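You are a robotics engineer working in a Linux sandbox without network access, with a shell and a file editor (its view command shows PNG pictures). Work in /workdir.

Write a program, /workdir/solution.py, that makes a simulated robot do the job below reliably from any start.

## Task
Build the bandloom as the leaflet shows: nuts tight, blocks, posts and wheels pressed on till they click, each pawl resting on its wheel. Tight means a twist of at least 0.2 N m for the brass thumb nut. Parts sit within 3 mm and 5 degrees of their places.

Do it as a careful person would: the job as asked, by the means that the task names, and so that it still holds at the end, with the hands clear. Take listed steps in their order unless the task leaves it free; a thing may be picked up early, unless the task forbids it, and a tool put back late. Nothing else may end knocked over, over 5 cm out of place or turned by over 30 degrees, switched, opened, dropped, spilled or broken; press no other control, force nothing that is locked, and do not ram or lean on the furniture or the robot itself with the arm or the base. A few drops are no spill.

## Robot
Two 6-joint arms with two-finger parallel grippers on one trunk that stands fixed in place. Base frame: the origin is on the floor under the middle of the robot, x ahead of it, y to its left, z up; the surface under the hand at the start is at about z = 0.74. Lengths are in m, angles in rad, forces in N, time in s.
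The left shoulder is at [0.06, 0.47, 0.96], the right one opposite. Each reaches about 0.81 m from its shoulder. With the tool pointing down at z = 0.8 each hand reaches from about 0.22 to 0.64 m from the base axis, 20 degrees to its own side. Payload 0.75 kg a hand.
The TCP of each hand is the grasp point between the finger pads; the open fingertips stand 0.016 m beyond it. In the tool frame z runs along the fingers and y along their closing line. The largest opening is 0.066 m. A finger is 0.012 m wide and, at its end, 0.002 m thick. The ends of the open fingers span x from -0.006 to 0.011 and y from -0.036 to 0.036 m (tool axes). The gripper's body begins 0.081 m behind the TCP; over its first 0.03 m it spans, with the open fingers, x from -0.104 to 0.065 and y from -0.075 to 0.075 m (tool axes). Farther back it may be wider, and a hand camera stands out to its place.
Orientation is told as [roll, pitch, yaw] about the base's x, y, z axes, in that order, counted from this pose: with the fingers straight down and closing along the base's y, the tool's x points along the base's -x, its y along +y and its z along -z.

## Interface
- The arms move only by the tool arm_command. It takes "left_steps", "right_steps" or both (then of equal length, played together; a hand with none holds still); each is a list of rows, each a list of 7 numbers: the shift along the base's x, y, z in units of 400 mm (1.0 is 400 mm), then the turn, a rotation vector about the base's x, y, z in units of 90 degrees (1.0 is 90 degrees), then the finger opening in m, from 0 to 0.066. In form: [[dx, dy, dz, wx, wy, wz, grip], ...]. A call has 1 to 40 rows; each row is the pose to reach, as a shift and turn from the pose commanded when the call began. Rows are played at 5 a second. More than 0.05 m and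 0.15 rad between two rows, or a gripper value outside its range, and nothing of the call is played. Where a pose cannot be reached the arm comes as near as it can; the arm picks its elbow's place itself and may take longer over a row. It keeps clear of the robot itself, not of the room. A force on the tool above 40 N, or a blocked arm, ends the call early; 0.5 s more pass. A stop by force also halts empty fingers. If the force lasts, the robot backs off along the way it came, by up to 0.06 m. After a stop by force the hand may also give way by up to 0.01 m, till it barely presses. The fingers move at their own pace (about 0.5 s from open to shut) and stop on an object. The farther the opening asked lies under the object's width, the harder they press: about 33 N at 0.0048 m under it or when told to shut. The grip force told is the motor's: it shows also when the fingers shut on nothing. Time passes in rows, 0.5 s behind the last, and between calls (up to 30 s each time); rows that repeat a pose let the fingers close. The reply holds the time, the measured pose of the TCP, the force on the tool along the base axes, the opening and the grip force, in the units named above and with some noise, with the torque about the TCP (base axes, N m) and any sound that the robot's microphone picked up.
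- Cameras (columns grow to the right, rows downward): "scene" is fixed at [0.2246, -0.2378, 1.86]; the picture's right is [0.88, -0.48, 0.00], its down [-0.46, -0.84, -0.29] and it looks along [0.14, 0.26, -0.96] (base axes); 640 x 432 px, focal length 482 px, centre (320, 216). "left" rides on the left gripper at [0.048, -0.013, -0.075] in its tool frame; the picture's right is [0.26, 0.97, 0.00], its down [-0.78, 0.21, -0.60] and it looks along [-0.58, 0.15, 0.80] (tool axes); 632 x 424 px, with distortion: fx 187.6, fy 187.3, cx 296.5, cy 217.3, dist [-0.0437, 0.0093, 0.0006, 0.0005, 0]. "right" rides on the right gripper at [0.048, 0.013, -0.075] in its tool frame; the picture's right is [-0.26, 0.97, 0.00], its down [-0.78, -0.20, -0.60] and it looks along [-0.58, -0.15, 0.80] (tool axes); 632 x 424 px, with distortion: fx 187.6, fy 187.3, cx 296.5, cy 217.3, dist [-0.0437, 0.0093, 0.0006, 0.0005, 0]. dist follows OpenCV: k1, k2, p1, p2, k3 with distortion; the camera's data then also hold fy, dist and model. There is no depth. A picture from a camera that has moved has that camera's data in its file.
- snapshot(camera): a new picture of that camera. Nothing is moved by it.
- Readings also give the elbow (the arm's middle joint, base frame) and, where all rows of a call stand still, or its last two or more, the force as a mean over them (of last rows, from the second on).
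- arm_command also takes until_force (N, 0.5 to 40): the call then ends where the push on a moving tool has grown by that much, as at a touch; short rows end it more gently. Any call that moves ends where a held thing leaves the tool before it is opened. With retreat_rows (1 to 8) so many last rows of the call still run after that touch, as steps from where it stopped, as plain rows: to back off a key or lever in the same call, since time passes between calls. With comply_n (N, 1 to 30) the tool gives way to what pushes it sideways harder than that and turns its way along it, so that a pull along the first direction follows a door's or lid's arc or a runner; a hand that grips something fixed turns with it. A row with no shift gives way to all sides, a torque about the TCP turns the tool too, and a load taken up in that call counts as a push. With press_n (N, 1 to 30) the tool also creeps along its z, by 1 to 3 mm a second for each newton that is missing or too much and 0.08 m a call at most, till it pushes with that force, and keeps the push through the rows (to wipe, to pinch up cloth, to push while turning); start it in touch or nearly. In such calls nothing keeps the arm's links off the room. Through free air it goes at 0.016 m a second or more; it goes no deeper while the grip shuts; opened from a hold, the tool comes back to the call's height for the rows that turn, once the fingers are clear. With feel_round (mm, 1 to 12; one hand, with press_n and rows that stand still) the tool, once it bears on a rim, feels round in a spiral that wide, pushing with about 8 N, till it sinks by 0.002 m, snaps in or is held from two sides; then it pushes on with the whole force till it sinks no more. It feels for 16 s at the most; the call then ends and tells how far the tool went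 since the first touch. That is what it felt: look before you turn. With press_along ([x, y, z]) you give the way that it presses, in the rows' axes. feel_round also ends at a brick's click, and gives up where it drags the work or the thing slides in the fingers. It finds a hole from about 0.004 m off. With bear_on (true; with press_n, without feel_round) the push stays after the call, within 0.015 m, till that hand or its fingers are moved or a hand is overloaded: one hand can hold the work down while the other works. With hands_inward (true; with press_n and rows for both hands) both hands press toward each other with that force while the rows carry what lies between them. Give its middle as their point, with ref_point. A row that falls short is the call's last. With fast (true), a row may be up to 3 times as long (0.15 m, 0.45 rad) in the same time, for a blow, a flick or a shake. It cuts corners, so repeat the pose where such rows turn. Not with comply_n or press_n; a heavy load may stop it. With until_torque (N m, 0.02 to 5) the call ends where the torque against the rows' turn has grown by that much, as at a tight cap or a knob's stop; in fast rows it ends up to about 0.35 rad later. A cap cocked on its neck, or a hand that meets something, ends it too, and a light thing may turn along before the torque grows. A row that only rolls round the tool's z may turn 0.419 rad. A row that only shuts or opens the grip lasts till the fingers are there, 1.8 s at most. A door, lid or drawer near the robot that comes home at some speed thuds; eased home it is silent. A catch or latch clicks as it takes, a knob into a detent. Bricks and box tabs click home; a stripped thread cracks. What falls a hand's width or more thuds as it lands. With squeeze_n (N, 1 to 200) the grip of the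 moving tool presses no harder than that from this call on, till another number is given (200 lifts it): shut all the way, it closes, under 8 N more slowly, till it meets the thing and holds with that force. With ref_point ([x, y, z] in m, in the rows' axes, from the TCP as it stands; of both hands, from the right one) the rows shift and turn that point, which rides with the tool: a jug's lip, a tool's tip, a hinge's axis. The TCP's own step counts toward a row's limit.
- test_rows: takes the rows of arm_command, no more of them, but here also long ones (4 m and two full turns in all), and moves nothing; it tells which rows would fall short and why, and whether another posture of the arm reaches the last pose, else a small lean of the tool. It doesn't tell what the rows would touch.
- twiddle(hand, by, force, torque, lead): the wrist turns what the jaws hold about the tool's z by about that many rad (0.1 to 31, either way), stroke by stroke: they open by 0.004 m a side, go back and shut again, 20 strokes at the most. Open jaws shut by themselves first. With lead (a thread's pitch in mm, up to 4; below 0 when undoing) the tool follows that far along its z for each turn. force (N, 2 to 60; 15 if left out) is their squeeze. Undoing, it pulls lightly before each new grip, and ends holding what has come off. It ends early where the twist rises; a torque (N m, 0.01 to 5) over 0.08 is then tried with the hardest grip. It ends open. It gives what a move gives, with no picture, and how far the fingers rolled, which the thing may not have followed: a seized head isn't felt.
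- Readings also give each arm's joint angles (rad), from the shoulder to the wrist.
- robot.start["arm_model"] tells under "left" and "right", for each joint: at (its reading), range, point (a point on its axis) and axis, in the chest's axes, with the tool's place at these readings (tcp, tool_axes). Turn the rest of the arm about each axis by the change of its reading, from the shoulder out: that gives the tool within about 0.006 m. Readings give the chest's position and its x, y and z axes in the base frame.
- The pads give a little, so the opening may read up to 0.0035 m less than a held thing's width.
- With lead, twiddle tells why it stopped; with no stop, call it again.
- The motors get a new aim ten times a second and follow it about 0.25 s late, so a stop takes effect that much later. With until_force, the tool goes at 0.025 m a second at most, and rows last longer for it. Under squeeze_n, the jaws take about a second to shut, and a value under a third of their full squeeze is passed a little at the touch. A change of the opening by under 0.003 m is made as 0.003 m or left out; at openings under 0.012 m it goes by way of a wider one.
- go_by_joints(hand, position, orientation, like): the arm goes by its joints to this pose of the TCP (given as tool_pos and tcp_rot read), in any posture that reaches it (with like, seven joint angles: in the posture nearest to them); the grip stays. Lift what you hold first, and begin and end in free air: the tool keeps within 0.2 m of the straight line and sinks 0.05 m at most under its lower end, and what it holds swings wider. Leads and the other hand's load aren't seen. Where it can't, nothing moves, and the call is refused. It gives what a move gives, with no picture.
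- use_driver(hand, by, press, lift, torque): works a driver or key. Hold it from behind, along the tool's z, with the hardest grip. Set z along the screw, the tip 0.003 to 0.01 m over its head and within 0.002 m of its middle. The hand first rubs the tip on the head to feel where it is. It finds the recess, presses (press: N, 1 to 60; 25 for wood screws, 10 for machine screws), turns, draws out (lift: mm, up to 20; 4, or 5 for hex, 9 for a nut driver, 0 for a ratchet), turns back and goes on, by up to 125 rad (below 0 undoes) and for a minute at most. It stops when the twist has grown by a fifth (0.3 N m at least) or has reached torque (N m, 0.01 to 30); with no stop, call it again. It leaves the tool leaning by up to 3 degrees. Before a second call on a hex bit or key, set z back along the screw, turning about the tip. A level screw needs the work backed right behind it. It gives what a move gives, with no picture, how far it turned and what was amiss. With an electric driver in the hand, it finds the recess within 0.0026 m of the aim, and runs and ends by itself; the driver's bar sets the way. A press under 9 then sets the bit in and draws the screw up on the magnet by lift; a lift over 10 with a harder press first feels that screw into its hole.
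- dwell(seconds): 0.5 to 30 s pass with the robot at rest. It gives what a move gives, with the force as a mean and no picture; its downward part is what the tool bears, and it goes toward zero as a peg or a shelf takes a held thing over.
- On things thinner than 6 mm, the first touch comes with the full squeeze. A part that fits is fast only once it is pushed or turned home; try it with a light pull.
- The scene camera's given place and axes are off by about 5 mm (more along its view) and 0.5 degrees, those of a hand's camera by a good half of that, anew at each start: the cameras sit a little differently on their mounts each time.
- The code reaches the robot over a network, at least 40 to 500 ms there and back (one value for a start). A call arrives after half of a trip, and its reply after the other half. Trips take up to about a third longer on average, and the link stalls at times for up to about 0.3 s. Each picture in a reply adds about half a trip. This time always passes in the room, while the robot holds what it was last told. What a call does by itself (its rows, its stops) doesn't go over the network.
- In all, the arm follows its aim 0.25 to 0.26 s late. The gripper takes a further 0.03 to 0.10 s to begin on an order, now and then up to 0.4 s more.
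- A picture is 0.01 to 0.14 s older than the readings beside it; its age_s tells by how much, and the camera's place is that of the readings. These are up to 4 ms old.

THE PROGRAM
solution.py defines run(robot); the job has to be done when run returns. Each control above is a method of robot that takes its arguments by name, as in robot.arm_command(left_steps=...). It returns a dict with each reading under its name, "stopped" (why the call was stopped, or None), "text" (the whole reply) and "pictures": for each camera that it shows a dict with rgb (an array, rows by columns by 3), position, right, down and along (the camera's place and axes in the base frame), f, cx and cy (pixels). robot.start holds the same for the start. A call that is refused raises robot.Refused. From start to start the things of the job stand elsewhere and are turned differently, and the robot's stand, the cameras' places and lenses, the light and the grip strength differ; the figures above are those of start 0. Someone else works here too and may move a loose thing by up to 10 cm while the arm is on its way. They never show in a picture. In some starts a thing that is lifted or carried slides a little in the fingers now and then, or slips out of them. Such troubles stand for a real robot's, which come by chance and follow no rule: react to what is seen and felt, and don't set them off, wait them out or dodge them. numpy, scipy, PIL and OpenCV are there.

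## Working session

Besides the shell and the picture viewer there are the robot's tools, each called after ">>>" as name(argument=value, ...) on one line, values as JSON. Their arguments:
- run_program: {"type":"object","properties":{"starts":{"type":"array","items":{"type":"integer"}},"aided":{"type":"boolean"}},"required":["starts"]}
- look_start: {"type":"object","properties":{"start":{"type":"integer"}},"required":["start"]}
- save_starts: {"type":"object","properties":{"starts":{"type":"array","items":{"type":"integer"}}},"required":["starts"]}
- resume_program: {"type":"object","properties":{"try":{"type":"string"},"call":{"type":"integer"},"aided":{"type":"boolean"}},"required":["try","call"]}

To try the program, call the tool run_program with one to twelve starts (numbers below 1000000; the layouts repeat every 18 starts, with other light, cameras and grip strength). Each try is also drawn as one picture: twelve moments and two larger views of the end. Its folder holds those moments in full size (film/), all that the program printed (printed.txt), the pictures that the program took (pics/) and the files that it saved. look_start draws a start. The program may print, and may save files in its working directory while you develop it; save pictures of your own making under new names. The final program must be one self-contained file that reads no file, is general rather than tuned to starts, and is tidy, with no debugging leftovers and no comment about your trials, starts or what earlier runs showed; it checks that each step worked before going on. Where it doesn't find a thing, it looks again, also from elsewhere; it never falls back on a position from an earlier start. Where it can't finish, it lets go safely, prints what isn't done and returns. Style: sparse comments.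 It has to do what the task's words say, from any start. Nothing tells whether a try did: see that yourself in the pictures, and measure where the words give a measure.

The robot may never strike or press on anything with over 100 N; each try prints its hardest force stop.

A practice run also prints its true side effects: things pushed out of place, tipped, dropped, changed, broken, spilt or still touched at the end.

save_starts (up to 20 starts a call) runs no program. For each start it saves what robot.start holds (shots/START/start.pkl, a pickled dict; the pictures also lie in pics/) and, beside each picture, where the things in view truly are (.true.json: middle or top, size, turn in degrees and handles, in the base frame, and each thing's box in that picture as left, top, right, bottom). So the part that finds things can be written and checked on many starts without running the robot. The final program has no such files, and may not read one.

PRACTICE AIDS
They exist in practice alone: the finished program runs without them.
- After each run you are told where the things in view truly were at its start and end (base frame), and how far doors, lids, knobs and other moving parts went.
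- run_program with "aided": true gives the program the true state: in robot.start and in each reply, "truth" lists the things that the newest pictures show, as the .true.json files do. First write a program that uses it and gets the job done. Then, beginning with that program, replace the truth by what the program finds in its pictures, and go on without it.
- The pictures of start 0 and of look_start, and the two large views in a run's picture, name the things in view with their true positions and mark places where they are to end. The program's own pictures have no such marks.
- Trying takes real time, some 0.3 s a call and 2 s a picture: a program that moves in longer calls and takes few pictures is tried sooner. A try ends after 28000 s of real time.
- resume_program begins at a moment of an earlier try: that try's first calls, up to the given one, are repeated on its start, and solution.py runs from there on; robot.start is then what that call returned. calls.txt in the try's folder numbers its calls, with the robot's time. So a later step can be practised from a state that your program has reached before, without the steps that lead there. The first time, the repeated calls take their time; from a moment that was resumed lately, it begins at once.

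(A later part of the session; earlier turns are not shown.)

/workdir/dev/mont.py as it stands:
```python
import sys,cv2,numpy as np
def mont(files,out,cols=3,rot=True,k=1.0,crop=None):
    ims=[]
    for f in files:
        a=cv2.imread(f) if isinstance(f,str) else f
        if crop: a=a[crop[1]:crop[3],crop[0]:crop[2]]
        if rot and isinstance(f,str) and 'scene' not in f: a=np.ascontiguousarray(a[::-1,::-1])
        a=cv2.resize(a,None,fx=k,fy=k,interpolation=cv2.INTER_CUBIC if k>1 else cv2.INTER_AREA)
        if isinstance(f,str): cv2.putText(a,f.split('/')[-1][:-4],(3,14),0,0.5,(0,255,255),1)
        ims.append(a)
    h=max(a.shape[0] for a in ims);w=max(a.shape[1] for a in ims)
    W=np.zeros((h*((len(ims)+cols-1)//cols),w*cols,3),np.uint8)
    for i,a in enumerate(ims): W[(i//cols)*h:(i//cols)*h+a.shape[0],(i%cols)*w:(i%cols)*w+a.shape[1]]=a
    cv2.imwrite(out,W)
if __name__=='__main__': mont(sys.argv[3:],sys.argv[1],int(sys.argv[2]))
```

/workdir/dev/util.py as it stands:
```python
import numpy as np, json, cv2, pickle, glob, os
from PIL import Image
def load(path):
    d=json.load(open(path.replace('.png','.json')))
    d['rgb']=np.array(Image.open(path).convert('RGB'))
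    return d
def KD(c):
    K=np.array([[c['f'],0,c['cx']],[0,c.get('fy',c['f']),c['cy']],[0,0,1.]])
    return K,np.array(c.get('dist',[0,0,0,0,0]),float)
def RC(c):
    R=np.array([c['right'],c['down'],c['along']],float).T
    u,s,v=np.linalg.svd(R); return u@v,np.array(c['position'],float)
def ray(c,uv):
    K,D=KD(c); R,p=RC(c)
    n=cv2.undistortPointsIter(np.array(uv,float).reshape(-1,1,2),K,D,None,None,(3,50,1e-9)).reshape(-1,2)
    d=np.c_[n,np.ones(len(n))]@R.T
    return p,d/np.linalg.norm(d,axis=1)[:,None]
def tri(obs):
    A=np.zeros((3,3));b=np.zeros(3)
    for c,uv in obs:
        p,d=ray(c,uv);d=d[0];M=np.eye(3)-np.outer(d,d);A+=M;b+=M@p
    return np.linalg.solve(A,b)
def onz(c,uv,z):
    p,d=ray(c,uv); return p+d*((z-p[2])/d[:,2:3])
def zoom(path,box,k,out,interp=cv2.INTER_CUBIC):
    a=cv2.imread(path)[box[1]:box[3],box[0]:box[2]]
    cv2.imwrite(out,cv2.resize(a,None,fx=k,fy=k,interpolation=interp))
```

View /workdir/runs/058_start97/film.png

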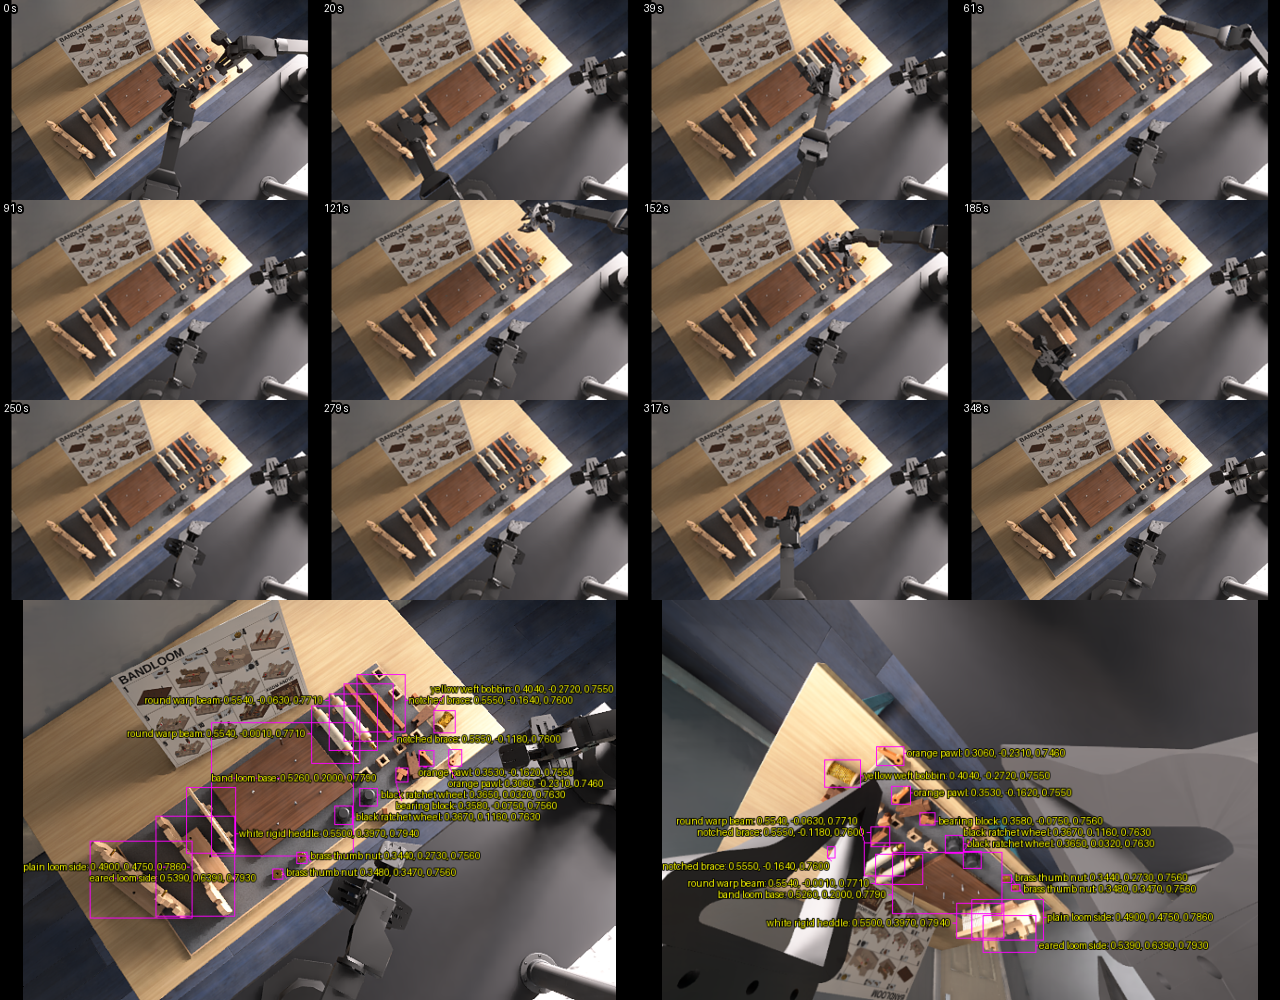

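```bash
cd /workdir; cat src/f_find.py
```

```text
# ---------------------------------------------------------------- finding parts

CELL, LAYER = 0.003, 0.007


def level_at(things, xy):
    """The height of the table, the mat, the base or a flange on it at these places."""
    xy = np.asarray(xy)[..., :2]
    z = np.full(xy.shape[:-1], TABLE)
    for t in things:
        flange = t.kind in SIDES and not t.in_hand and t.T[2, 2] > 0.999 and t.T[2, 3] > MAT + 0.01
        if flange or t.kind in (SHEET, PLATE, BASE):
            p, (lo, hi) = (xy - t.T[:2, 3]) @ t.T[:2, :2], FLANGE if flange else (t.shape.lo[:2], t.shape.hi[:2])
            z = np.where(((p > lo) & (p < hi)).all(-1), np.maximum(t.T[2, 3] + 0.0096 * flange, z), z)
    return z


def overlap(a, b):
    """How deep two things reach into one another."""
    def depth(one, other):
        P = np.r_[one.shape.skin(0.004), [h.mean(0) for h in one.shape.hulls]]
        return -other.shape.distance(apply(inv(other.T) @ one.T, P)).min()

    apart = norm(apply(a.T, a.shape.middle) - apply(b.T, b.shape.middle)) - a.shape.radius - b.shape.radius
    if apart > 0:
        return -apart
    a, b = sorted((a, b), key=lambda t: t.shape.radius)
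    return max(depth(a, b), depth(b, a)) if b.kind is CRADLE else depth(a, b)


def best_views(views, thing, things, count):
    """The views that show the thing largest and clearest, with weights."""
    P = thing.shape.skin(thing.shape.radius / 2)
    P = apply(thing.T, P[::len(P) // 12 + 1] * 0.7 + thing.kind.centre * 0.3)
    rays = [P - v.T[:3, 3] for v in views]
    worth = np.array([np.minimum(v.f[0] / np.linalg.norm(ray, axis=1), 1300) * (unit(ray) @ v.T[:3, 2] > 0.4) * (0.5 - unit(ray)[:, 2]) * v.open_to(P)
                      for v, ray in zip(views, rays)])
    order = np.argsort(-worth.mean(1))[:2 * count]
    worth = np.array([worth[i] * views[i].open_to(P, in_front(views[i], thing, things)) for i in order])
    worth = worth.mean(1) * (worth > 0).mean(1)
    keep = [i for i in np.argsort(-worth)[:count] if worth[i] > 0]
    return [views[order[i]] for i in keep], worth[keep] / (worth[keep].sum() + 1e-9)


@functools.cache
def attitudes(kind, leaning, spacing):
    """Poses in which the kind lies on the level 0 with its centre over the origin: firmly, or in any way."""
    ups = list(kind.ups if leaning else kind.ups[:max(kind.stands, 1)])
    for tilt in (0.33, 0.66) if leaning and kind.shape.radius < 0.06 else ():
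        for up, a in itertools.product(kind.ups, np.arange(0, 2 * PI, 0.35 / tilt)):
            u = swing(EZ, up) @ expm([tilt * np.cos(a), tilt * np.sin(a), 0]) @ EZ
            if (kind.same[:, :3, :3] @ u @ np.transpose(ups)).max() < np.cos(0.25):
                ups.append(u)
    poses = []
    for u in ups:
        span = 2 * PI / np.sum(kind.same[:, :3, :3] @ u @ u > 0.9999)
        yaws = np.linspace(0, span, int(span * kind.shape.radius / spacing) + 1 if span > 1 else 1, endpoint=False)
        poses.append(kind.resting(u, yaws, np.zeros((len(yaws), 2)), 0.0))
    return np.concatenate(poses)


def rate(thing, views, things):
    """Notes how well the pictures bear out the thing's edges, from 0 to 1."""
    total, count = 0.0, 0.0
    for v in views:
        e = Edges(v, thing.shape, thing.T, in_front(v, thing, things), not thing.in_hand)
        if len(e) > 2:
            good = e.match(*e.place(thing.T)[1:3], 1.3)[2]
            total, count = total + good @ (1 + e.outline) / 2, count + np.sum(1 + e.outline) / 2
    thing.fit = total / (count + 8)
    return thing.fit


def orient(view, marks, scenery):
    """Fits a view that may be a centimetre off to the marks. Returns how well it fits; a long edge counts little more than a short one."""
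    def samples():
        edges = [(t, Edges(view, t.shape, t.T, in_front(view, t, scenery))) for t in marks]
        return [(e, *e.place(t.T)[:3], (1 + e.outline) / (np.bincount(e.line)[e.line] + 15)) for t, e in edges if len(e) > 2]

    start, shifts, options, shift = view.T, grid(*[np.arange(-5, 6) * 0.0025] * 3), [], np.zeros(3)
    scores = np.zeros(len(shifts))
    for _, P, _, n, w in samples():
        bins = np.round(np.arctan2(n[::3, 1], n[::3, 0]) * 12 / PI).astype(int) % 12
        scores += view.edge_map(3)[bins, view.cells(view.project(P[::3] - shifts[:, None]))] @ w[::3]
    for _ in range(4):
        view.T = moved(start, shift)
        adjust([(view, t) for t in marks], [[view]], spread((0.003, 0.01)), (4, 3, 2.5, 2, 1.5, 1.2), scenery)
        good, total = np.sum([(e.match(uv, n, 1.3)[2] @ w, w.sum()) for e, _, uv, n, w in samples()] + [(0, 1)], 0)
        options.append((good / total - (3 + 20 / total) * norm((view.T - start)[:3, 3]), view.T))
        scores[np.linalg.norm(shifts - shift, axis=1) < 0.004] = -np.inf
        shift = shifts[np.argmax(scores)]
    fit, view.T = max(options, key=lambda option: option[0])
    log('say', '  orient %.2f %.2f %.0f' % (options[0][0], fit, total), mm(diff(view.T, start)))  #dbg
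    return fit


def fitted(thing, T, views, things, prior, sigmas=(3, 2.5, 2, 2, 1.5, 1.2), shape=None):
    """A copy of the thing, fitted to the views from the pose T on."""
    trial, things = copy.copy(thing), [t for t in things if t is not thing]
    trial.T, trial.shape = T, shape or thing.shape
    adjust([(v, trial) for v in views], [[trial]], prior, sigmas, things)
    rate(trial, views, things)
    return trial


def fittest(things):
    return max(things, key=lambda t: t.fit)


def lengthwise(thing, views, things):
    """A long thing's pose, shifted along it to where its ends and notches fit best."""
    def score(T):
        total = 0.0
        for v, screen in zip(views, screens):
            e = Edges(v, thing.shape, T, screen, not thing.in_hand)
            if len(e) > 2:
                _, uv, n, G = e.place(T)
                total += (e.match(uv, n, 1.3)[2] - 0.35) @ (np.minimum(0.002 * abs(G @ T[:3, k]), 1) * (1 + e.outline) / 2)
        return total

    k, steps = np.argmax(thing.shape.hi - thing.shape.lo), np.arange(-9, 10) * 0.0015
    poses, screens = moved(thing.T, np.outer(steps, thing.T[:3, k])), [in_front(v, thing, things) for v in views]
    scores = np.array([score(T) for T in poses]) - (0.8 + 100 * abs(steps)) * (steps != 0)
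    log('say', '  lengthwise', mm(steps[np.argmax(scores)]), '%.1f %.1f' % (scores[9], scores.max()))  #dbg
    return poses[np.argmax(scores)]


def sharpen(thing, views, things, prior):
    """Fits a toothed part anew, with its teeth."""
    for _ in range(2 if thing.kind.fine else 0):
        best = fittest(fitted(thing, T, views, things, prior, (3, 2.5, 2, 1.5, 1.2, 1), thing.kind.fine) for T in thing.T @ PHASES)
        thing.T, thing.fit = thing.kind.nearest(best.T, thing.T), best.fit


def refine(thing, views, things):
    found = fitted(thing, thing.T, views, things, spread((0.004, min(0.2, 0.008 / thing.shape.radius))))
    thing.T, thing.fit = found.T, found.fit
    return thing


def alike(kind, A, B, tolerance):
    return abs(apply(kind.nearest(A, B), kind.shape.corners) - apply(B, kind.shape.corners)).max() < tolerance


def seek(kind, poses, shifts, views, things, tries=4, worth=lambda thing: thing.fit):
    """The best fitting thing among these poses, all near one place, and shifts of them."""
    views, weights = best_views(views, Thing(kind, poses[0]), things, 5)
    if not views:
        return None
    scores = sum(w * edge_scores(v, kind.shape, poses, shifts, 2, 40 + int(250 * kind.shape.radius)) for v, w in zip(views, weights))
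    tried, found = [], []
    for i in np.argsort(-scores.max(1))[:12 * tries]:
        T = moved(poses[i], shifts[np.argmax(scores[i])])
        if len(found) < tries and not any(alike(kind, T, U, 0.006) for U in tried):
            found.append(refine(Thing(kind, T), views, things))
            tried += [T, found[-1].T]
    return max(found, key=worth)


def seek_near(thing, views, things, marks, least):
    """A list with the thing in it, if the views show it shifted or tilted a little, a pawl swung round, or a nut overturned."""
    def worth(found):
        return found.fit - doubts(found, views, things)

    kind, rng = thing.kind, np.random.default_rng(0)
    x = rng.normal(0, np.repeat([0.007 + kind.shape.radius / 8, min(0.25, 0.015 / kind.shape.radius)], 3), (2500, 6))
    x[:, 5] *= 8 if kind is PAWL else 1
    x *= rng.random(x.shape) < np.linspace(0, 0.7, len(x))[:, None]
    poses = thing.T @ nudged(np.eye(4), np.r_[x[:1], x[x.any(1)]])
    if kind is NUT:
        poses = np.r_[poses, poses @ turn(EX, PI)]
    found = seek(kind, poses, box_of(0.003, 0.003, (-0.003, 0, 0.003)), views, things, 8, worth)
    if found:
        prior = spread(*[(0.0015, 0.006)] * len(views), (0.003, 0.003 / kind.shape.radius))
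        adjust(list(itertools.product(views, marks + [found])), [[v] for v in views] + [[found]], prior, (3, 2.5, 2, 1.5, 1.2, 1), things + [found])
        rate(found, best_views(views, found, things, 5)[0], things)
    log('say', '  near', found and '%.2f %.2f' % (found.fit, worth(found)), found and mm(diff(found.T, thing.T), 0))  #dbg
    return [found] if found and worth(found) > least else []


def box_of(reach, step, heights=(0,)):
    across = np.arange(-reach, reach + step / 2, step)
    return grid(across, across, heights)


def rested(kind, T, things):
    """The pose near T in which the thing lies lowest on the table, the mat and the base."""
    centre, P = apply(T, kind.centre), apply(T, kind.shape.skin(kind.shape.radius / 8))
    P = P[P[:, 2] < P[:, 2].min() + 0.02]
    A = np.c_[np.ones(len(P)), (P - centre)[:, 1], (centre - P)[:, 0]]
    rise, a, b = linprog((1, 0, 0), -A, P[:, 2] - level_at(things, P), bounds=[(None, None)] + [(-0.3, 0.3)] * 2).x
    return nudged(pose(p=centre), np.array([0, 0, rise, a, b, 0])) @ pose(p=-centre) @ T


def grey_of(view, things):
    """The mat's tones in this view, or as its camera last saw them."""
    mat, eye = things[0], view.arm or view
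    P = apply(mat.T, grid(np.arange(-8, 9), np.arange(-21, 22), [0]) * 0.02)
    P = P[view.open_to(P, [t.solid for t in things[1:]]) & (unit(P - view.T[:3, 3]) @ view.T[:3, 2] > 0.4)]
    if len(P) > 20:
        eye.grey = np.median(tones(sample(view.rgb, view.project(P))), 0)
    return getattr(eye, 'grey', np.array([0, 0, 4.7]))


def colours(tone):
    """Two maps from tones that are relative to the mat's: red less yellow, and black."""
    warmth, green, light = np.moveaxis(tone, -1, 0)
    rose = green - 0.36 * warmth
    red = np.minimum(rose / 0.09 + 2.8 * (warmth - 0.45).clip(0), (warmth + 0.5 * light - 0.17) / 0.28)
    yellow = np.minimum(-rose / 0.09 - 0.35, (warmth - 0.33) / 0.22)
    return np.dstack([red.clip(0, 1) - yellow.clip(0, 1), (-light - warmth.clip(0)).clip(-1, 1)])


class Relief:
    """What the views agree on at each height over a part of the table: level edges (two layers), redness and darkness."""

    def __init__(self, views, things, lo, hi, top=0.09):
        self.lo, self.things = np.array(lo), things
        self.size = X, Y = (np.ceil((hi - self.lo) / (4 * CELL)) * 4).astype(int)
        ground = np.float32(grid(np.arange(X), np.arange(Y), [0]) * CELL + np.r_[lo, 0]).reshape(X, Y, 3)
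        level = np.float32(level_at(things, ground))
        ground = cv2.resize(ground, (Y // 4, X // 4), interpolation=cv2.INTER_AREA)
        sums = np.zeros((int(top / LAYER) + 1, 5, X, Y), np.float32)
        for v in views:
            picture = cv2.GaussianBlur(v.rgb.astype(np.float32), (0, 0), 0.8)
            hues, picture = colours(tones(picture) - grey_of(v, things)), np.sqrt(picture + 12) * 16
            for k, layer in enumerate(sums):
                ground[..., 2] = MAT + k * LAYER
                ray, (uv, flow) = ground - v.T[:3, 3], v.flow(ground.astype(float))
                far = np.linalg.norm(ray, axis=-1)
                w = v.open_to(ground.reshape(-1, 3)).reshape(far.shape) * (ray @ v.T[:3, 2] > 0.4 * far)
                w = w * np.minimum(v.f[0] / far, 900) * (ray[..., 2] / far) ** 2
                uv, flow, w = (cv2.resize(np.float32(x), (Y, X)) for x in (uv, flow[..., 2, :], w))
                uv += flow * (level - np.float32(MAT))[..., None]
                seen, hue = (cv2.remap(np.float32(x), uv, None, cv2.INTER_LINEAR) for x in (picture, hues))
                gx, gy = cv2.Sobel(seen, -1, 0, 1, scale=1 / 8), cv2.Sobel(seen, -1, 1, 0, scale=1 / 8)
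                a, b, c = (cv2.transform(x, np.full((1, 3), 1 / 3)) for x in (gx * gx, gy * gy, gx * gy))
                s = w * strength(0.6 * np.sqrt(a + b)) / (a + b + 1e-6)
                layer += [(b - a) * s, -2 * c * s, w * hue[..., 0], w * hue[..., 1], w]
        self.maps = sums[:, :4] / (sums[:, 4:] + 100)
        for layer in self.maps:
            layer[:2] = [cv2.GaussianBlur(x, (0, 0), 0.6) - cv2.blur(x, (13, 13)) for x in layer[:2]]
        for t in things:
            self.erase(t)

    def cells(self, P):
        return np.round(np.c_[P[:, :2] - self.lo, P[:, 2] - level_at(self.things, P)] / (CELL, CELL, LAYER)).astype(int)

    def erase(self, thing):
        """Takes a known thing's edges and colour out of the maps."""
        c = (self.cells(apply(thing.T, thing.shape.P))[:, None] + grid(*[(-1, 0, 1)] * 3)).reshape(-1, 3)
        x, y, z = c[((c >= 0) & (c < np.r_[self.size, len(self.maps)])).all(1)].T
        self.maps[z, :2, x, y] *= 0.2
        if thing.kind in KINDS + [LEAFLET]:
            mask = np.zeros(self.size, np.uint8)
            for hull in thing.shape.hulls:
                cv2.fillConvexPoly(mask, cv2.convexHull(np.int32(self.cells(apply(thing.T, hull))[:, 1::-1])), 1)
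            self.maps[:max(z, default=0) + 2, 0 if thing.kind is LEAFLET else 2:] *= 1 - cv2.dilate(mask, np.ones((3, 3)))

    def taps(self, kind, T, tint=1):
        """Where the maps should show the kind at the pose T: rows of x, y, height, map and weight."""
        s, (colour, weight, _) = kind.shape, LOOKS[kind]
        P, t = apply(T, s.P), s.T @ T[:3, :3].T
        total = np.cumsum(s.length * s.exposed * (abs(t[:, 2]) < 0.4) * np.where(np.maximum(s.N1 @ T[2, :3], s.N2 @ T[2, :3]) > 0.3, 1, 0.3))
        n = 24 + int(300 * s.radius)
        i = np.searchsorted(total, (np.arange(n) + 0.5) / n * total[-1])
        rows = [np.c_[P[i], np.full(n, k), w / n] for k, w in enumerate((t[i, 0] ** 2 - t[i, 1] ** 2, 2 * t[i, 0] * t[i, 1]))]
        Q = apply(T, s.skin(min(0.004, s.radius / 6)))
        Q = Q[np.argsort(-Q[:, 2])]
        spot, first = np.unique(np.round(Q[:, :2] / CELL), axis=0, return_index=True)
        around = (spot[:, None] + 2 * np.array([(1, 0), (-1, 0), (0, 1), (0, -1)])).reshape(-1, 2)
        around = around[~np.isin(around @ (1000, 1), spot @ (1000, 1))]
        for R, w in ((Q[first] * (1, 1, 0.8), tint * weight), (np.c_[around * CELL, np.full(len(around), 0.005)], -0.5 * tint * weight)):
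            R = R[np.linspace(0, len(R) - 1, n).astype(int)]
            rows.append(np.c_[R, np.full(n, colour), np.full(n, w / n)])
        return np.concatenate(rows)

    def support(self, thing):
        """How well the maps bear the thing out."""
        origin = thing.centre * (1, 1, 0) + level_at(self.things, thing.centre) * EZ
        rows = self.taps(thing.kind, moved(thing.T, -origin))
        x, y, z = np.round((rows[:, :3] + np.r_[origin[:2] - self.lo, 0]) / (CELL, CELL, LAYER)).astype(int).clip(0, np.r_[self.size, len(self.maps)] - 1).T
        return self.maps[z, rows[:, 3].astype(int), x, y] @ rows[:, 4]

    def places(self, kind, count, tint, toppled):
        """The poses of rest at which the maps show the kind best."""
        poses, (X, Y), n = attitudes(kind, toppled, 0.007), self.size, int(1.3 * kind.shape.radius / CELL) + 4
        maps = np.pad(self.maps, ((0, 0), (0, 0), (n, n), (n, n)))
        best, which = np.full((X, Y), -1, np.float32), np.zeros((X, Y), int)
        for k, T in enumerate(poses):
            score, rows = np.zeros((X, Y), np.float32), self.taps(kind, T, tint)
            for (x, y, z, m), w in zip(np.round(rows[:, :4] / (CELL, CELL, LAYER, 1)).astype(int), rows[:, 4]):
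                score = cv2.scaleAdd(maps[min(z, len(maps) - 1), m, n + x:n + x + X, n + y:n + y + Y], w, score)
            which[score > best], best = k, np.maximum(best, score)
        for _ in range(count):
            i, j = best_of(best)
            xy = self.lo + CELL * np.array([i, j])
            yield moved(poses[which[i, j]], np.r_[xy, level_at(self.things, xy)])
            best[max(i - 4, 0):i + 5, max(j - 4, 0):j + 5] = -1


def variants(kind, T, things, leaning):
    """Poses and shifts to try for a thing that lies about at T."""
    centre = apply(T, kind.centre)
    if kind.shape.radius < 0.06:
        poses = moved(attitudes(kind, leaning, 0.005), centre * (1, 1, 0) + level_at(things, centre) * EZ)
        return poses, box_of(0.007, 0.0035, (-0.006, 0, 0.005, 0.01) if leaning else (-0.005, 0, 0.005))
    middle = pose(p=apply(T, kind.shape.middle))
    turns = turn(EZ, grid((0, PI) if len(kind.same) == 1 else (0,), (0, -0.025, 0.025)).sum(1))
    poses = [rested(kind, U, things) for U in middle @ turns @ inv(middle) @ T]
    rolls = expm(np.multiply.outer((0, -0.07, 0.07) + (-0.15, 0.15) * leaning, T[:3, 0]))
    poses = np.concatenate([pose(rolls @ U[:3, :3], U[:3, 3]) for U in poses])
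    return poses, grid(np.arange(-3, 4) * 0.004, np.arange(-4, 5) * 0.003, (-0.004, 0, 0.004)) @ turn(EZ, heading(T[:3, 0]))[:3, :3].T


def strain(thing, things):
    """How far the thing floats, or reaches into others."""
    P = apply(thing.T, thing.shape.skin(max(0.004, thing.shape.radius / 12)))
    depths = [overlap(thing, t) + 0.01 * (t.kind is thing.kind and norm(t.centre - thing.centre) < 0.008) for t in things if t is not thing and t.kind is not SHEET]
    return abs(max([(level_at(things, P) - P[:, 2]).max()] + depths))


def doubts(thing, views, things):
    """What speaks against the thing: its strain, and edges of its neighbours that it would hide but the views show."""
    others, back, good = [t for t in things if t is not thing], inv(thing.T), np.zeros(0)
    near = [t for t in others if thing.kind is not HEDDLE and t.kind is not SHEET and overlap(thing, t) > -0.01]
    for t, v in itertools.product(near, near and best_views(views, thing, others, 5)[0]):
        e = Edges(v, t.shape, t.T, in_front(v, t, others))
        if len(e) > 2:
            P, uv, n, _ = e.place(t.T)
            good = np.r_[good, e.match(uv, n, 1.3)[2][thing.shape.hides(apply(back, P), apply(back, v.T[:3, 3]), -0.001)]]
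    return max(good.sum() / (len(good) + 10) - 0.3, 0) + 30 * max(strain(thing, things) - 0.0025, 0)


def find(kinds, views, things, lo, hi, doubt=0.3, duds=()):
    """Adds to the things those of these kinds that they lack, as far as the views show them between two corners.

    duds are places where a find has come to nothing before.
    """
    def lacking(kind):
        return kind.count - sum(t.kind is kind for t in things)

    def judge(thing):
        clash = max(overlap(thing, t) for t in things if t.kind in KINDS) > 0.0035
        clash += 0.1 * sum(norm(thing.centre - p) < 0.012 for p in duds)
        thing.merit = thing.fit + relief.support(thing) - doubts(thing, views, things) - clash - LOOKS[thing.kind][2]
        log('option', thing.kind.name, thing.T, thing.fit, relief.support(thing), thing.merit)  #dbg
        return thing

    def accept(least):
        while options and max(t.merit for t in options) > least:
            thing = max(options, key=lambda t: t.merit)
            options.remove(thing)
            if lacking(thing.kind) > 0 and judge(thing).merit > least:
                things.append(thing)
                relief.erase(thing)

    relief, tried = Relief(views, things, lo, hi), set()
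    holders = [(kind, (things[0].T @ T).reshape(-1, 4, 4)) for kind in kinds for T in HOLDERS.get(kind, ()) if lacking(kind) > 0]
    options = [seek(kind, T, box_of(0.003 * (1 + 4 * (kind.shape.radius > 0.06)), 0.003), views, things, len(T))
               for kind, T in holders if ((lo < T[0, :2, 3]) & (hi > T[0, :2, 3])).all()]
    options = [judge(t) for t in options if t]
    accept(0)
    for leaning, extra, tint, least in ((False, 2, 1, 0.1), (True, 2, 1, 0), (True, 5, 1, -0.1), (True, 5, 0.15, -0.3))[:2 + 2 * (doubt > 0)]:
        for group in ((HEDDLE, BEAM, BRACE, PLAIN, EARED), (WHEEL, NUT, BOBBIN), (POST, BLOCK, PAWL)):
            for kind, toppled in itertools.product(group, (False, True)):
                if kind not in kinds or lacking(kind) <= 0 or toppled and not (leaning and kind in (BRACE, *SIDES)):
                    continue
                for T in relief.places(kind, lacking(kind) + extra * (1 + kind.round), tint, toppled):
                    key = (kind, leaning) + tuple(T.round(4).ravel())
                    thing = key not in tried and seek(kind, *variants(kind, T, things, leaning), views, things, 2 + leaning)
                    tried.add(key)
                    if thing and kind in SIDES:
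                        thing = fittest(refine(Thing(side, thing.T), best_views(views, thing, things, 6)[0], things) for side in SIDES)
                    options += [judge(thing)] if thing else []
            accept(max(least, -doubt))
```

```bash
cd /workdir; cat src/c_see.py; cat dev/debug.py; cat dev/x_j.py
```

```text
# ---------------------------------------------------------------- pictures and edge fitting

def sample(image, uv):
    uv = np.asarray(uv, np.float32)
    flat = uv.reshape(-1, 2)
    flat = np.concatenate([flat, np.zeros((-len(flat) % 256 + 256, 2), np.float32)]).reshape(-1, 256, 2)
    out = cv2.remap(image, flat, None, cv2.INTER_LINEAR, borderMode=cv2.BORDER_REPLICATE)
    return out.reshape((-1,) + image.shape[2:])[:uv.size // 2].reshape(uv.shape[:-1] + image.shape[2:]).astype(np.float32)


def strength(g):
    g = np.maximum(g - 0.8, 0)
    return g / (g + 3.0)


class View:
    """A picture with its camera; T is the camera's pose, x to the right, y down, z along the view."""

    def __init__(self, picture):
        self.rgb = np.asarray(picture['rgb'], np.uint8)
        u, _, v = np.linalg.svd(np.array([picture['right'], picture['down'], picture['along']]).T)
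        self.T = self.told = pose(u @ v, picture['position'])
        self.f = np.array([picture['f'], picture.get('fy', picture['f'])])
        self.c = np.array([picture['cx'], picture['cy']]) - 0.5
        self.dist = np.array(picture.get('dist', np.zeros(5)), float)
        self.size = np.array(self.rgb.shape[1::-1])
        self.covered = np.zeros(self.size[::-1] // 2, bool)
        self.maps, self.arm = {}, None

    def lens(self, X):
        """Pixels of points in the camera's frame."""
        k1, k2, p1, p2 = self.dist[:4].tolist()
        z = np.maximum(X[..., 2], 1e-3)
        x, y = X[..., 0] / z, X[..., 1] / z
        r2 = np.minimum(x * x + y * y, 6)
        k = 1 + r2 * (k1 + k2 * r2)
        return np.stack([x * k + 2 * p1 * x * y + p2 * (r2 + 2 * x * x),
                         y * k + p1 * (r2 + 2 * y * y) + 2 * p2 * x * y], -1) * self.f + self.c

    def project(self, P):
        return self.lens((np.asarray(P) - self.T[:3, 3]) @ self.T[:3, :3])

    def flow(self, P):
        """Pixels of the points, and how they move for a metre along each world axis."""
        uv = self.project(P[..., None, :] + np.eye(4, 3, -1) * 1e-5)
        return uv[..., 0, :], (uv[..., 1:, :] - uv[..., :1, :]) * 1e5

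    def cells(self, uv):
        """Flat indices into the half-size maps; whatever is out of the picture falls on their rim."""
        w, h = self.size // 2
        return np.clip(uv[..., 1] * 0.5 + 0.25, 0, h - 1).astype(np.int32) * w + np.clip(uv[..., 0] * 0.5 + 0.25, 0, w - 1).astype(np.int32)

    def cover(self, solids, grow=2):
        """Marks the (shape, pose) pairs as hiding what is behind them."""
        mask = self.covered.astype(np.uint8)
        for shape, T in solids:
            for hull in shape.hulls:
                P = apply(T, hull)
                P = ((P[:, None] + np.linspace(0, 1, 5)[:, None, None, None] * (P - P[:, None])).reshape(-1, 3) - self.T[:3, 3]) @ self.T[:3, :3]
                P = P[P[:, 2] > 0.3 * np.hypot(P[:, 0], P[:, 1])]
                if len(P) > 2:
                    outline = cv2.convexHull((self.lens(P) / 2).astype(np.int32))
                    cv2.fillConvexPoly(mask, outline, 1)
                    cv2.polylines(mask, [outline], True, 1, 2 * grow)
        self.covered, self.maps = mask > 0, {}

    def open_to(self, P, others=(), covers=True):
        """Which points are in the picture and not behind the hand or the given (shape, pose) pairs."""
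        uv = self.project(P)
        ok = ((uv > 3) & (uv < self.size - 4)).all(-1) & ~(self.covered.ravel()[self.cells(uv)] & covers)
        for shape, T in others:
            back, i = inv(T), np.flatnonzero(ok)
            if len(i):
                ok[i] = ~shape.hides(apply(back, P[i]), apply(back, self.T[:3, 3]))
        return ok

    def edge_map(self, reach):
        """Half-size maps of edge strength within reach, above that of the neighbourhood, for twelve directions."""
        if reach not in self.maps:
            tone = cv2.GaussianBlur(np.sqrt(self.rgb.astype(np.float32) + 12) * 16, (0, 0), 0.7)
            gx, gy = cv2.Sobel(tone, -1, 1, 0, scale=1 / 8), cv2.Sobel(tone, -1, 0, 1, scale=1 / 8)
            a, b, c = (cv2.transform(x, np.full((1, 3), 1 / 3)) for x in (gx * gx, gy * gy, gx * gy))
            level, way = strength(0.6 * np.sqrt(a + b)), (cv2.phase(a - b, 2 * c) * (127.9 / PI)).astype(np.uint8)
            disc = cv2.getStructuringElement(cv2.MORPH_ELLIPSE, (2 * reach + 1,) * 2)
            maps = []
            for i in range(12):
                x = level * cv2.LUT(way, np.exp(5 * np.cos(np.arange(256) * PI / 128 - i * PI / 6) - 5).astype(np.float32))
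                x = cv2.GaussianBlur(cv2.resize(cv2.dilate(x, disc), self.size // 2, interpolation=cv2.INTER_AREA), (0, 0), 0.3 * reach + 0.1)
                x = (x - 0.7 * cv2.blur(x, (4 * reach + 7,) * 2)) * ~self.covered
                x[[0, -1]], x[:, [0, -1]] = 0, 0
                maps.append((127 * x).astype(np.int8).ravel())
            self.maps[reach] = np.array(maps)
        return self.maps[reach]


def facing(shape, eye):
    """Which edge samples are outlines or creases seen from the eyes, given in the shape's frame."""
    a, b = (eye.astype(np.float32) @ N.T.astype(np.float32) - (shape.P * N).sum(1).astype(np.float32) for N in (shape.N1, shape.N2))
    return a * b < 0, (np.minimum(a, b) > 0.002) & ~shape.smooth


def edge_scores(view, shape, poses, shifts, reach, count=40):
    """For each pose and each shift of it: the mean edge strength along the shape's edges."""
    maps, (w, h) = view.edge_map(reach), view.size // 2
    shifts, scores = np.c_[shifts, np.ones(len(shifts))].T.astype(np.float32), []
    for part in np.array_split(poses, len(poses) * max(count * shifts.shape[1], 4 * len(shape.P)) // 400000 + 1):
        if not len(part):
            continue
        outline, crease = facing(shape, apply(inv(part), view.T[:3, 3]))
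        total = np.cumsum((outline + np.float32(0.5) * crease) * (shape.length * shape.exposed).astype(np.float32), axis=1)
        i = np.array([np.searchsorted(t, (np.arange(count) + 0.5) / count * t[-1]) for t in total])
        R = np.swapaxes(part[:, :3, :3], 1, 2)
        uv, flow = view.flow(shape.P[i] @ R + part[:, None, :3, 3])
        t = ((shape.T[i] @ R)[..., None, :] @ flow)[..., 0, :]
        bins = np.round(np.arctan2(t[..., 0], -t[..., 1]) * 12 / PI).astype(np.int32) % 12
        motion = (np.concatenate([flow, uv[..., None, :] + 0.5], -2) / 2).reshape(-1, 4, 2).astype(np.float32)
        u, v = (np.clip(motion[..., k] @ shifts, 0, n - 1).astype(np.int32) for k, n in enumerate((int(w), int(h))))
        v *= int(w)
        v += u
        v += bins.reshape(-1, 1) * maps.shape[1]
        scores.append(maps.take(v).reshape(len(part), count, -1).sum(1, dtype=np.int32))
    return np.concatenate(scores) / np.float32(127 * count)


class Edges:
    """The edge samples of one shape that one view can show."""

    def __init__(self, view, shape, T, others=(), covers=True, spacing=2.5):
        self.view = view
        eye = apply(inv(T), view.T[:3, 3])
        outline, crease = facing(shape, eye)
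        i = np.flatnonzero((outline | crease) & shape.exposed)
        P = apply(T, shape.P[i])
        span = np.linalg.norm(view.project(P + shape.T[i] @ T[:3, :3].T * shape.length[i, None]) - view.project(P), axis=1)
        keep = np.diff(np.floor(np.r_[0, np.cumsum(np.minimum(span, spacing))] / spacing)) > 0
        i, P = i[keep], P[keep]
        ok = view.open_to(P, others, covers)
        ok[ok] = ~shape.hides(shape.P[i[ok]], eye)
        i = i[ok]
        self.outline, self.line, self.P, self.T = outline[i], shape.line[i], shape.P[i], shape.T[i]

    def __len__(self):
        return len(self.P)

    def place(self, T):
        """World points, their pixels, the edge normals there, and the motion along them for a metre along each world axis."""
        P = apply(T, self.P)
        uv, flow = self.view.flow(P)
        t = unit(((self.T @ T[:3, :3].T)[:, None] @ flow)[:, 0])
        n = np.stack([-t[:, 1], t[:, 0]], 1)
        return P, uv, n, (flow @ n[..., None])[..., 0]

    def contrast(self, uv, n, offsets):
        """Steepness of the picture across each sample at evenly spaced offsets, and its brightness there."""
        step = offsets[1] - offsets[0]
        k = max(1, int(round(0.75 / step)))
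        grid = uv[:, None] + n[:, None] * (offsets[0] + step * np.arange(-k, len(offsets) + k))[:, None]
        along = np.stack([n[:, 1], -n[:, 0]], 1)[:, None] * 0.8
        tone = (sample(self.view.rgb, grid + along) + sample(self.view.rgb, grid - along)) / 2
        joined = ((self.line[1:] == self.line[:-1]) & (abs(np.diff(uv, axis=0)).max(1) < 14))[:, None, None].astype(np.float32)
        total, count = tone.copy(), np.ones((len(tone), 1, 1), np.float32)
        total[1:] += tone[:-1] * joined
        total[:-1] += tone[1:] * joined
        count[1:] += joined
        count[:-1] += joined
        total /= count
        g = (total[:, 2 * k:] - total[:, :-2 * k]) / (2 * k * step)
        return np.sqrt((g * g).mean(2)), total[:, k:-k].mean(2)

    def match(self, uv, n, sigma):
        """For each sample: the offset of the picture's edge along the normal, the trust in it, and how well it fits."""
        step = 0.5 if sigma < 2.1 else 1.0 if sigma < 5 else 2.0
        k = int(np.ceil((2.2 * sigma + 1) / step))
        s = np.arange(-k, k + 1) * step
        g, tone = self.contrast(uv, n, s)
        a, b, c = g[:, :-2], g[:, 1:-1], g[:, 2:]
        at = s[1:-1] + step * np.clip(0.5 * (c - a) / np.maximum(2 * b - a - c, 1e-6), -0.5, 0.5)
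        w = (b >= a) * (b > c) * strength(8 * b / np.sqrt(tone[:, 1:-1] + 12)) * np.exp(-0.5 * (at / sigma) ** 2)
        total = w.sum(1)
        return (w * at).sum(1) / (total + 1e-9), total / (total + 0.25), w.max(1)


class Thing:
    in_hand = lost = studied = False
    fit = merit = 1.0

    def __init__(self, kind, T):
        self.kind, self.shape, self.T = kind, kind.shape, T

    @property
    def centre(self):
        return apply(self.T, self.kind.centre)

    @property
    def solid(self):
        return self.shape, self.T


def in_front(view, thing, things):
    """The solids that may hide a part of the thing."""
    others = [t for t in things if t is not thing and t.kind is not SHEET]
    rays = np.array([apply(t.T, t.shape.middle) for t in [thing] + others]) - view.T[:3, 3]
    far, radii = np.linalg.norm(rays, axis=1), np.array([t.shape.radius for t in [thing] + others])
    cone = np.arcsin(np.minimum(radii / far, 1)) + PI * (radii > far)
    near = (angle(rays, rays[0]) < cone + cone[0]) & (far - radii < far[0] + radii[0])
    return [t.solid for t, close in zip(others, near[1:]) if close]


def spread(*sizes):
    """The covariance of independent motions, each given as (shift, turn) or as six numbers."""
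    return np.diag(np.concatenate([np.repeat(s, 6 // len(s)) for s in sizes]) ** 2 + 1e-14)


def adjust(pairs, groups, prior, sigmas, scenery=(), offset=0.0):
    """Moves each group of views and things as one body until the edges of the (view, thing) pairs fit.

    prior is the covariance of the groups' motions, offset how far they have moved already.
    Returns that motion, its covariance, and each pair's count of samples and mean fit.
    """
    trust, x = np.linalg.inv(prior), np.zeros(6 * len(groups)) + offset
    for k, sigma in enumerate(sigmas):
        if k % 3 == 0:
            edges = [Edges(v, t.shape, t.T, in_front(v, t, scenery), not t.in_hand) for v, t in pairs]
        origins = [getattr(g[0], 'centre', g[0].T[:3, 3]) for g in groups]
        H, b, fits = trust.copy(), -trust @ x, np.zeros((len(pairs), 2))
        for (view, thing), e, fit in zip(pairs, edges, fits):
            if len(e) < 3:
                continue
            P, uv, n, G = e.place(thing.T)
            r, w, good = e.match(uv, n, sigma)
            fit[:] = len(e), np.average(good, weights=1 + e.outline)
            signs = [(i, (thing in g) - (view in g)) for i, g in enumerate(groups) if (thing in g) != (view in g)]
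            if signs:
                J = np.concatenate([s * np.c_[G, np.cross(P - origins[i], G)] for i, s in signs], 1)
                cols = np.concatenate([6 * i + np.arange(6) for i, _ in signs])
                shared = np.bincount(e.line, w)[e.line] * (0.02 + (G * G).sum(1) * 0.00012 ** 2)
                w = w * (0.6 + 0.4 * e.outline) / (0.25 * sigma ** 2 + shared)
                H[np.ix_(cols, cols)] += (J.T * w) @ J
                b[cols] += J.T @ (w * r)
        step = np.linalg.solve(H, b) * (1.25 if k < len(sigmas) - 1 else 1)
        x += step
        for g, origin, s in zip(groups, origins, step.reshape(-1, 6)):
            motion = nudged(pose(p=origin), s) @ pose(p=-origin)
            for member in g:
                member.T = motion @ member.T
    return x, np.linalg.inv(H), fits


import pickle, time, os, sys
np.set_printoptions(precision=4, suppress=True, linewidth=200)
LOG, HOOKS = [], {}
def log(tag, *a):
    if tag in HOOKS: return HOOKS[tag](*a)
    if tag in ('play', 'glide', 'option'): LOG.append((tag,) + tuple({k: v for k, v in x.items() if k != 'pictures'} if isinstance(x, dict) else x.copy() if isinstance(x, np.ndarray) else x for x in a))
def savelog():
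    pickle.dump(LOG, open('log.pkl', 'wb'))
exec(open('/workdir/dev/harness.py').read())
def run(robot):
    job,resumed=begin(robot,Job)
    try:
        try:
            for goal in [g for g in job.goals if not g.done][:1]:
                for arm in job.arms:
                    if arm.held and norm((arm.held.T-job.base.T@goal.T)[:3,3])<.009: job.release(arm,goal)
            if not resumed: job.prepare()
            elif len(job.loom)==1 and not any(t.kind in (PLAIN,EARED) for t in job.held): job.persist(job.site_base,tries=4)
            job.build()
        except Mishap as e: say('GAVE UP',e)
        with contextlib.suppress(Mishap): job.withdraw()
    except Halt as e: say('GAVE UP halt',e)
    import resource;say('END cpu %.0f mem %d'%(time.process_time(),resource.getrusage(0).ru_maxrss/1000),'UNDONE',[g.kind.name for g in job.goals if not g.done]);savelog()
    print('undone',[g.kind.name for g in job.goals if not g.done])
```

```bash
cd /workdir; grep -h "END cpu" runs/055_*/trace.txt | cut -c1-80; cat dev/harness.py; cat dev/t_rf2.py; cat dev/lib.py | head -40
```

```text
[1492] END cpu 276 mem 903 UNDONE []
[1604] END cpu 309 mem 921 UNDONE []
[1361] END cpu 414 mem 931 UNDONE ['block', 'block', 'block', 'wheel', 'wheel', 
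[1352] END cpu 210 mem 722 UNDONE []
[1507] END cpu 278 mem 929 UNDONE []
[1487] END cpu 228 mem 772 UNDONE []
[1448] END cpu 231 mem 932 UNDONE []
[1455] END cpu 222 mem 925 UNDONE []
[1629] END cpu 250 mem 923 UNDONE []
[1515] END cpu 273 mem 902 UNDONE []
[2777] END cpu 1163 mem 935 UNDONE ['beam', 'block', 'block', 'block', 'block', 
[1571] END cpu 301 mem 912 UNDONE []
# dev harness: call counting, checkpoints, overlays
import io, traceback, glob
sys.path.insert(0,'/workdir/dev')
def mm(x,k=1): return ' '.join('%.*f'%(k,v*1e3) for v in np.ravel(x))
OUT=open('trace.txt','a')
def say(*a): print('[%d]'%Proxy.n,*a,file=OUT,flush=True)
class Proxy:
    n=0;last=None
    def __init__(s,r): s.r=r;s.start=r.start;s.Refused=r.Refused
    def __getattr__(s,name):
        f=getattr(s.r,name)
        def call(**k):
            Proxy.n+=1
            if Proxy.n>LIMIT: raise Halt('call limit')
            try: out=f(**k)
            except s.Refused as e: say('REFUSED',name,str(e)[:200]);raise
            if 'left_tool_pos' in out:
                Proxy.last=(Proxy.n,key(out))
                extra=[l for l in out['text'].splitlines() if not any(l.startswith(p) for p in ('clock','left_','right_','chest','left joints allow','right joints allow')) and 'joints allow' not in l]
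                if extra or out['stopped']: say('  >>',name,out['stopped'] or '',' / '.join(l for l in extra if l!=out['stopped'])[:700])
            return out
        return call
def key(r): return '%.1f_%s'%(r['clock'],'_'.join('%.4f'%x for x in np.r_[r['left_tool_pos'][:2],r['right_tool_pos'][:2]]))
NAMED={k.name+str(i):k for i,k in enumerate(KINDS+[SHEET,LEAFLET,PLATE]+[k for k,_ in FITTINGS])}
NAMED.update({'shape'+n:k.shape for n,k in list(NAMED.items())})
class Halt(BaseException): pass
LIMIT=3000
class Out(pickle.Pickler):
    def persistent_id(s,o):
        if isinstance(o,Proxy): return 'robot'
        if isinstance(o,(Kind,Shape)): return next(n for n,k in NAMED.items() if k is o)
    def reducer_override(s,o):
        if isinstance(o,np.random.Generator): return np.random.default_rng,(int(o.bit_generator.state['state']['state']%1000),)
        if isinstance(o,View): o.maps={}
        if isinstance(o,type) and o.__module__==View.__module__: return str,('cls:'+o.__name__,)
        if type(o).__module__==View.__module__ and not isinstance(o,type) and not callable(o): return getattr,(Maker,type(o).__name__),o.__dict__
        return NotImplemented
class _Maker:
    def __getattr__(s,n): c=globals()[n];return c.__new__(c)
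    def __reduce__(s): raise
Maker=_Maker()
Out.persistent_id0=Out.persistent_id
Out.persistent_id=lambda s,o:'maker' if o is Maker else s.persistent_id0(o)
def dump(o,path):
    with open(path,'wb') as f: Out(f).dump(o)
def undump(path,robot=None):
    class In(pickle.Unpickler):
        def persistent_load(s,n): return robot if n=='robot' else Maker if n=='maker' else NAMED[n]
    return In(open(path,'rb')).load()
def checkpoint(job,what=''):
    os.makedirs('/workdir/dev/ck',exist_ok=True)
    dump((Proxy.last[0],job),'/workdir/dev/ck/%s.pkl'%Proxy.last[1]);say('== checkpoint',Proxy.last[0],what,'cpu %.0f'%time.process_time())
def on_hold(job,views,d,f):
    say('  hold',mm(d),'fit %.2f'%f,*(['%.2f'%rate(copy.copy(job.held[0]),[v],[t for t in job.scenery() if not t.in_hand]) for v in views] if len(views)>1 else []));on_look(job,views,[])
def on_look(job,views,marks):
    views[0].second=views[1:]
    dump((job,views[0]),'look%04d.pkl'%Proxy.n) if KEEP else 0
    views[0].second=[]
KEEP=True
def on_survey(job,views):
    dump((job,views),'survey.pkl')
    say(' '.join('%s %s'%(k.name[:3],','.join('%d'%(100*t.merit) for t in job.things if t.kind is k)+'-'*(k.count-sum(t.kind is k for t in job.things))) for k in KINDS[1:]))
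def on_mishap(e):
    say('MISHAP',e) if isinstance(e,Mishap) else say('MISHAP BUG',traceback.format_exc()[-700:])
    on_mishap.n=getattr(on_mishap,'n',0)+1
    if on_mishap.n>36: raise Halt('mishaps')
def on_review(job,goal,views):
    if goal is job.goals[0]: dump((job,views),'review.pkl')
    if goal.kind not in (PAWL,BOBBIN,HEDDLE): job.sight(goal,views);goal.thing.T=job.base.T@goal.T
HOOKS.update(mishap=on_mishap,review=on_review,look=on_look,survey=on_survey,checkpoint=checkpoint,say=say,hold=on_hold)
def begin(robot,cls):
    robot=Proxy(robot)
    if robot.start['clock']>0:
        num=lambda k:np.array(k.split('_'),float)*(.01,1,1,1,1)
        f=min(sorted(glob.glob('/workdir/dev/ck/*.pkl'),key=os.path.getmtime)[::-1],key=lambda f:round(abs(num(os.path.basename(f)[:-4])-num(key(robot.start)))@(3,1,1,1,1),3))
        assert abs(num(os.path.basename(f)[:-4])-num(key(robot.start))).max()<.03,(f,key(robot.start))
        n,job=undump(f,robot);Proxy.n=n;Proxy.last=(n,key(robot.start))
        job.__class__=cls
        for a in job.arms: a.read(robot.start)
        job.heard.clear()
        for a in job.arms:
            if abs(a.aim-a.q-a.lead(a.q,0)).max()>.015 and not a.held: a.aim,a.adrift=a.q+a.lead(a.q,0),1.
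        fresh=goals()
        for g,h in zip(fresh,job.goals): g.__dict__.update({k:v for k,v in h.__dict__.items() if k in ('thing','done','clicked','presses','out','spin','aside')})
        job.goals=fresh
        return job,True
    job=cls(robot)
    for a in job.arms: a.lens.rgb=None
    return job,False
from lib import *
import pickle
rows=pickle.load(open('/tmp/rf0.pkl','rb'))+pickle.load(open('/tmp/rf1.pkl','rb'))
rows=[r for r in rows if r[-1] is not None and .33<r[5]];rows.sort(key=lambda r:r[5]);print(len(rows))
ims=[]
for r in rows[int(sys.argv[1]):int(sys.argv[2])]:
    im=r[-1].copy()
    for k,s in enumerate((r[0],'%.2f>%.2f s%.0f'%(r[4],r[5],r[6]*1e3))): cv2.putText(im,s,(2,11+124*k),0,.4,(255,255,0),1)
    ims.append(im)
mont(ims,'/tmp/a.png',10)
import sys,glob,json
sys.path.insert(0,'/workdir/build')
from loom import *
from util import load
from mont import mont
def overlay(view,things,k=2,crop=None,flip=True,scenery=None,gamma=1.0):
    im=view.rgb[...,::-1]
    if gamma!=1: im=(255*(im/255.)**gamma).astype(np.uint8)
    im=cv2.resize(np.ascontiguousarray(im),None,fx=k,fy=k,interpolation=cv2.INTER_CUBIC)
    for t in things:
        e=Edges(view,t.shape,t.T,in_front(view,t,things if scenery is None else scenery),not getattr(t,'in_hand',False))
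        if not len(e): continue
        P,uv,n,G=e.place(t.T)
        for (u,v),o in zip((uv+.5)*k-.5,e.outline): cv2.circle(im,(int(u*16),int(v*16)),10,(0,255,0) if o else (255,200,0),-1,cv2.LINE_AA,4)
    if crop is not None:
        x0,y0,x1,y1=[int(c*k) for c in crop];m=max(0,-x0,-y0,x1-im.shape[1],y1-im.shape[0])
        im=cv2.copyMakeBorder(im,m,m,m,m,0)[y0+m:y1+m,x0+m:x1+m]
    return np.ascontiguousarray(im[::-1,::-1]) if flip else np.ascontiguousarray(im)
def topdown(view,z,x0,x1,y0,y1,s=4000):
    xs=x1-(np.arange(int((x1-x0)*s))+.5)/s;ys=y1-(np.arange(int((y1-y0)*s))+.5)/s
    X,Y=np.meshgrid(xs,ys,indexing='ij');uv=view.project(np.stack([X,Y,np.full_like(X,z)],-1)).astype(np.float32)
    return cv2.remap(np.ascontiguousarray(view.rgb[...,::-1]),uv,None,cv2.INTER_CUBIC)
def label(im,s): cv2.putText(im,str(s),(3,14),0,.5,(0,255,255),1);return im
def truth(n): return json.load(open('/workdir/shots/%d/pics/000_scene.true.json'%(n%18)))['things']
```

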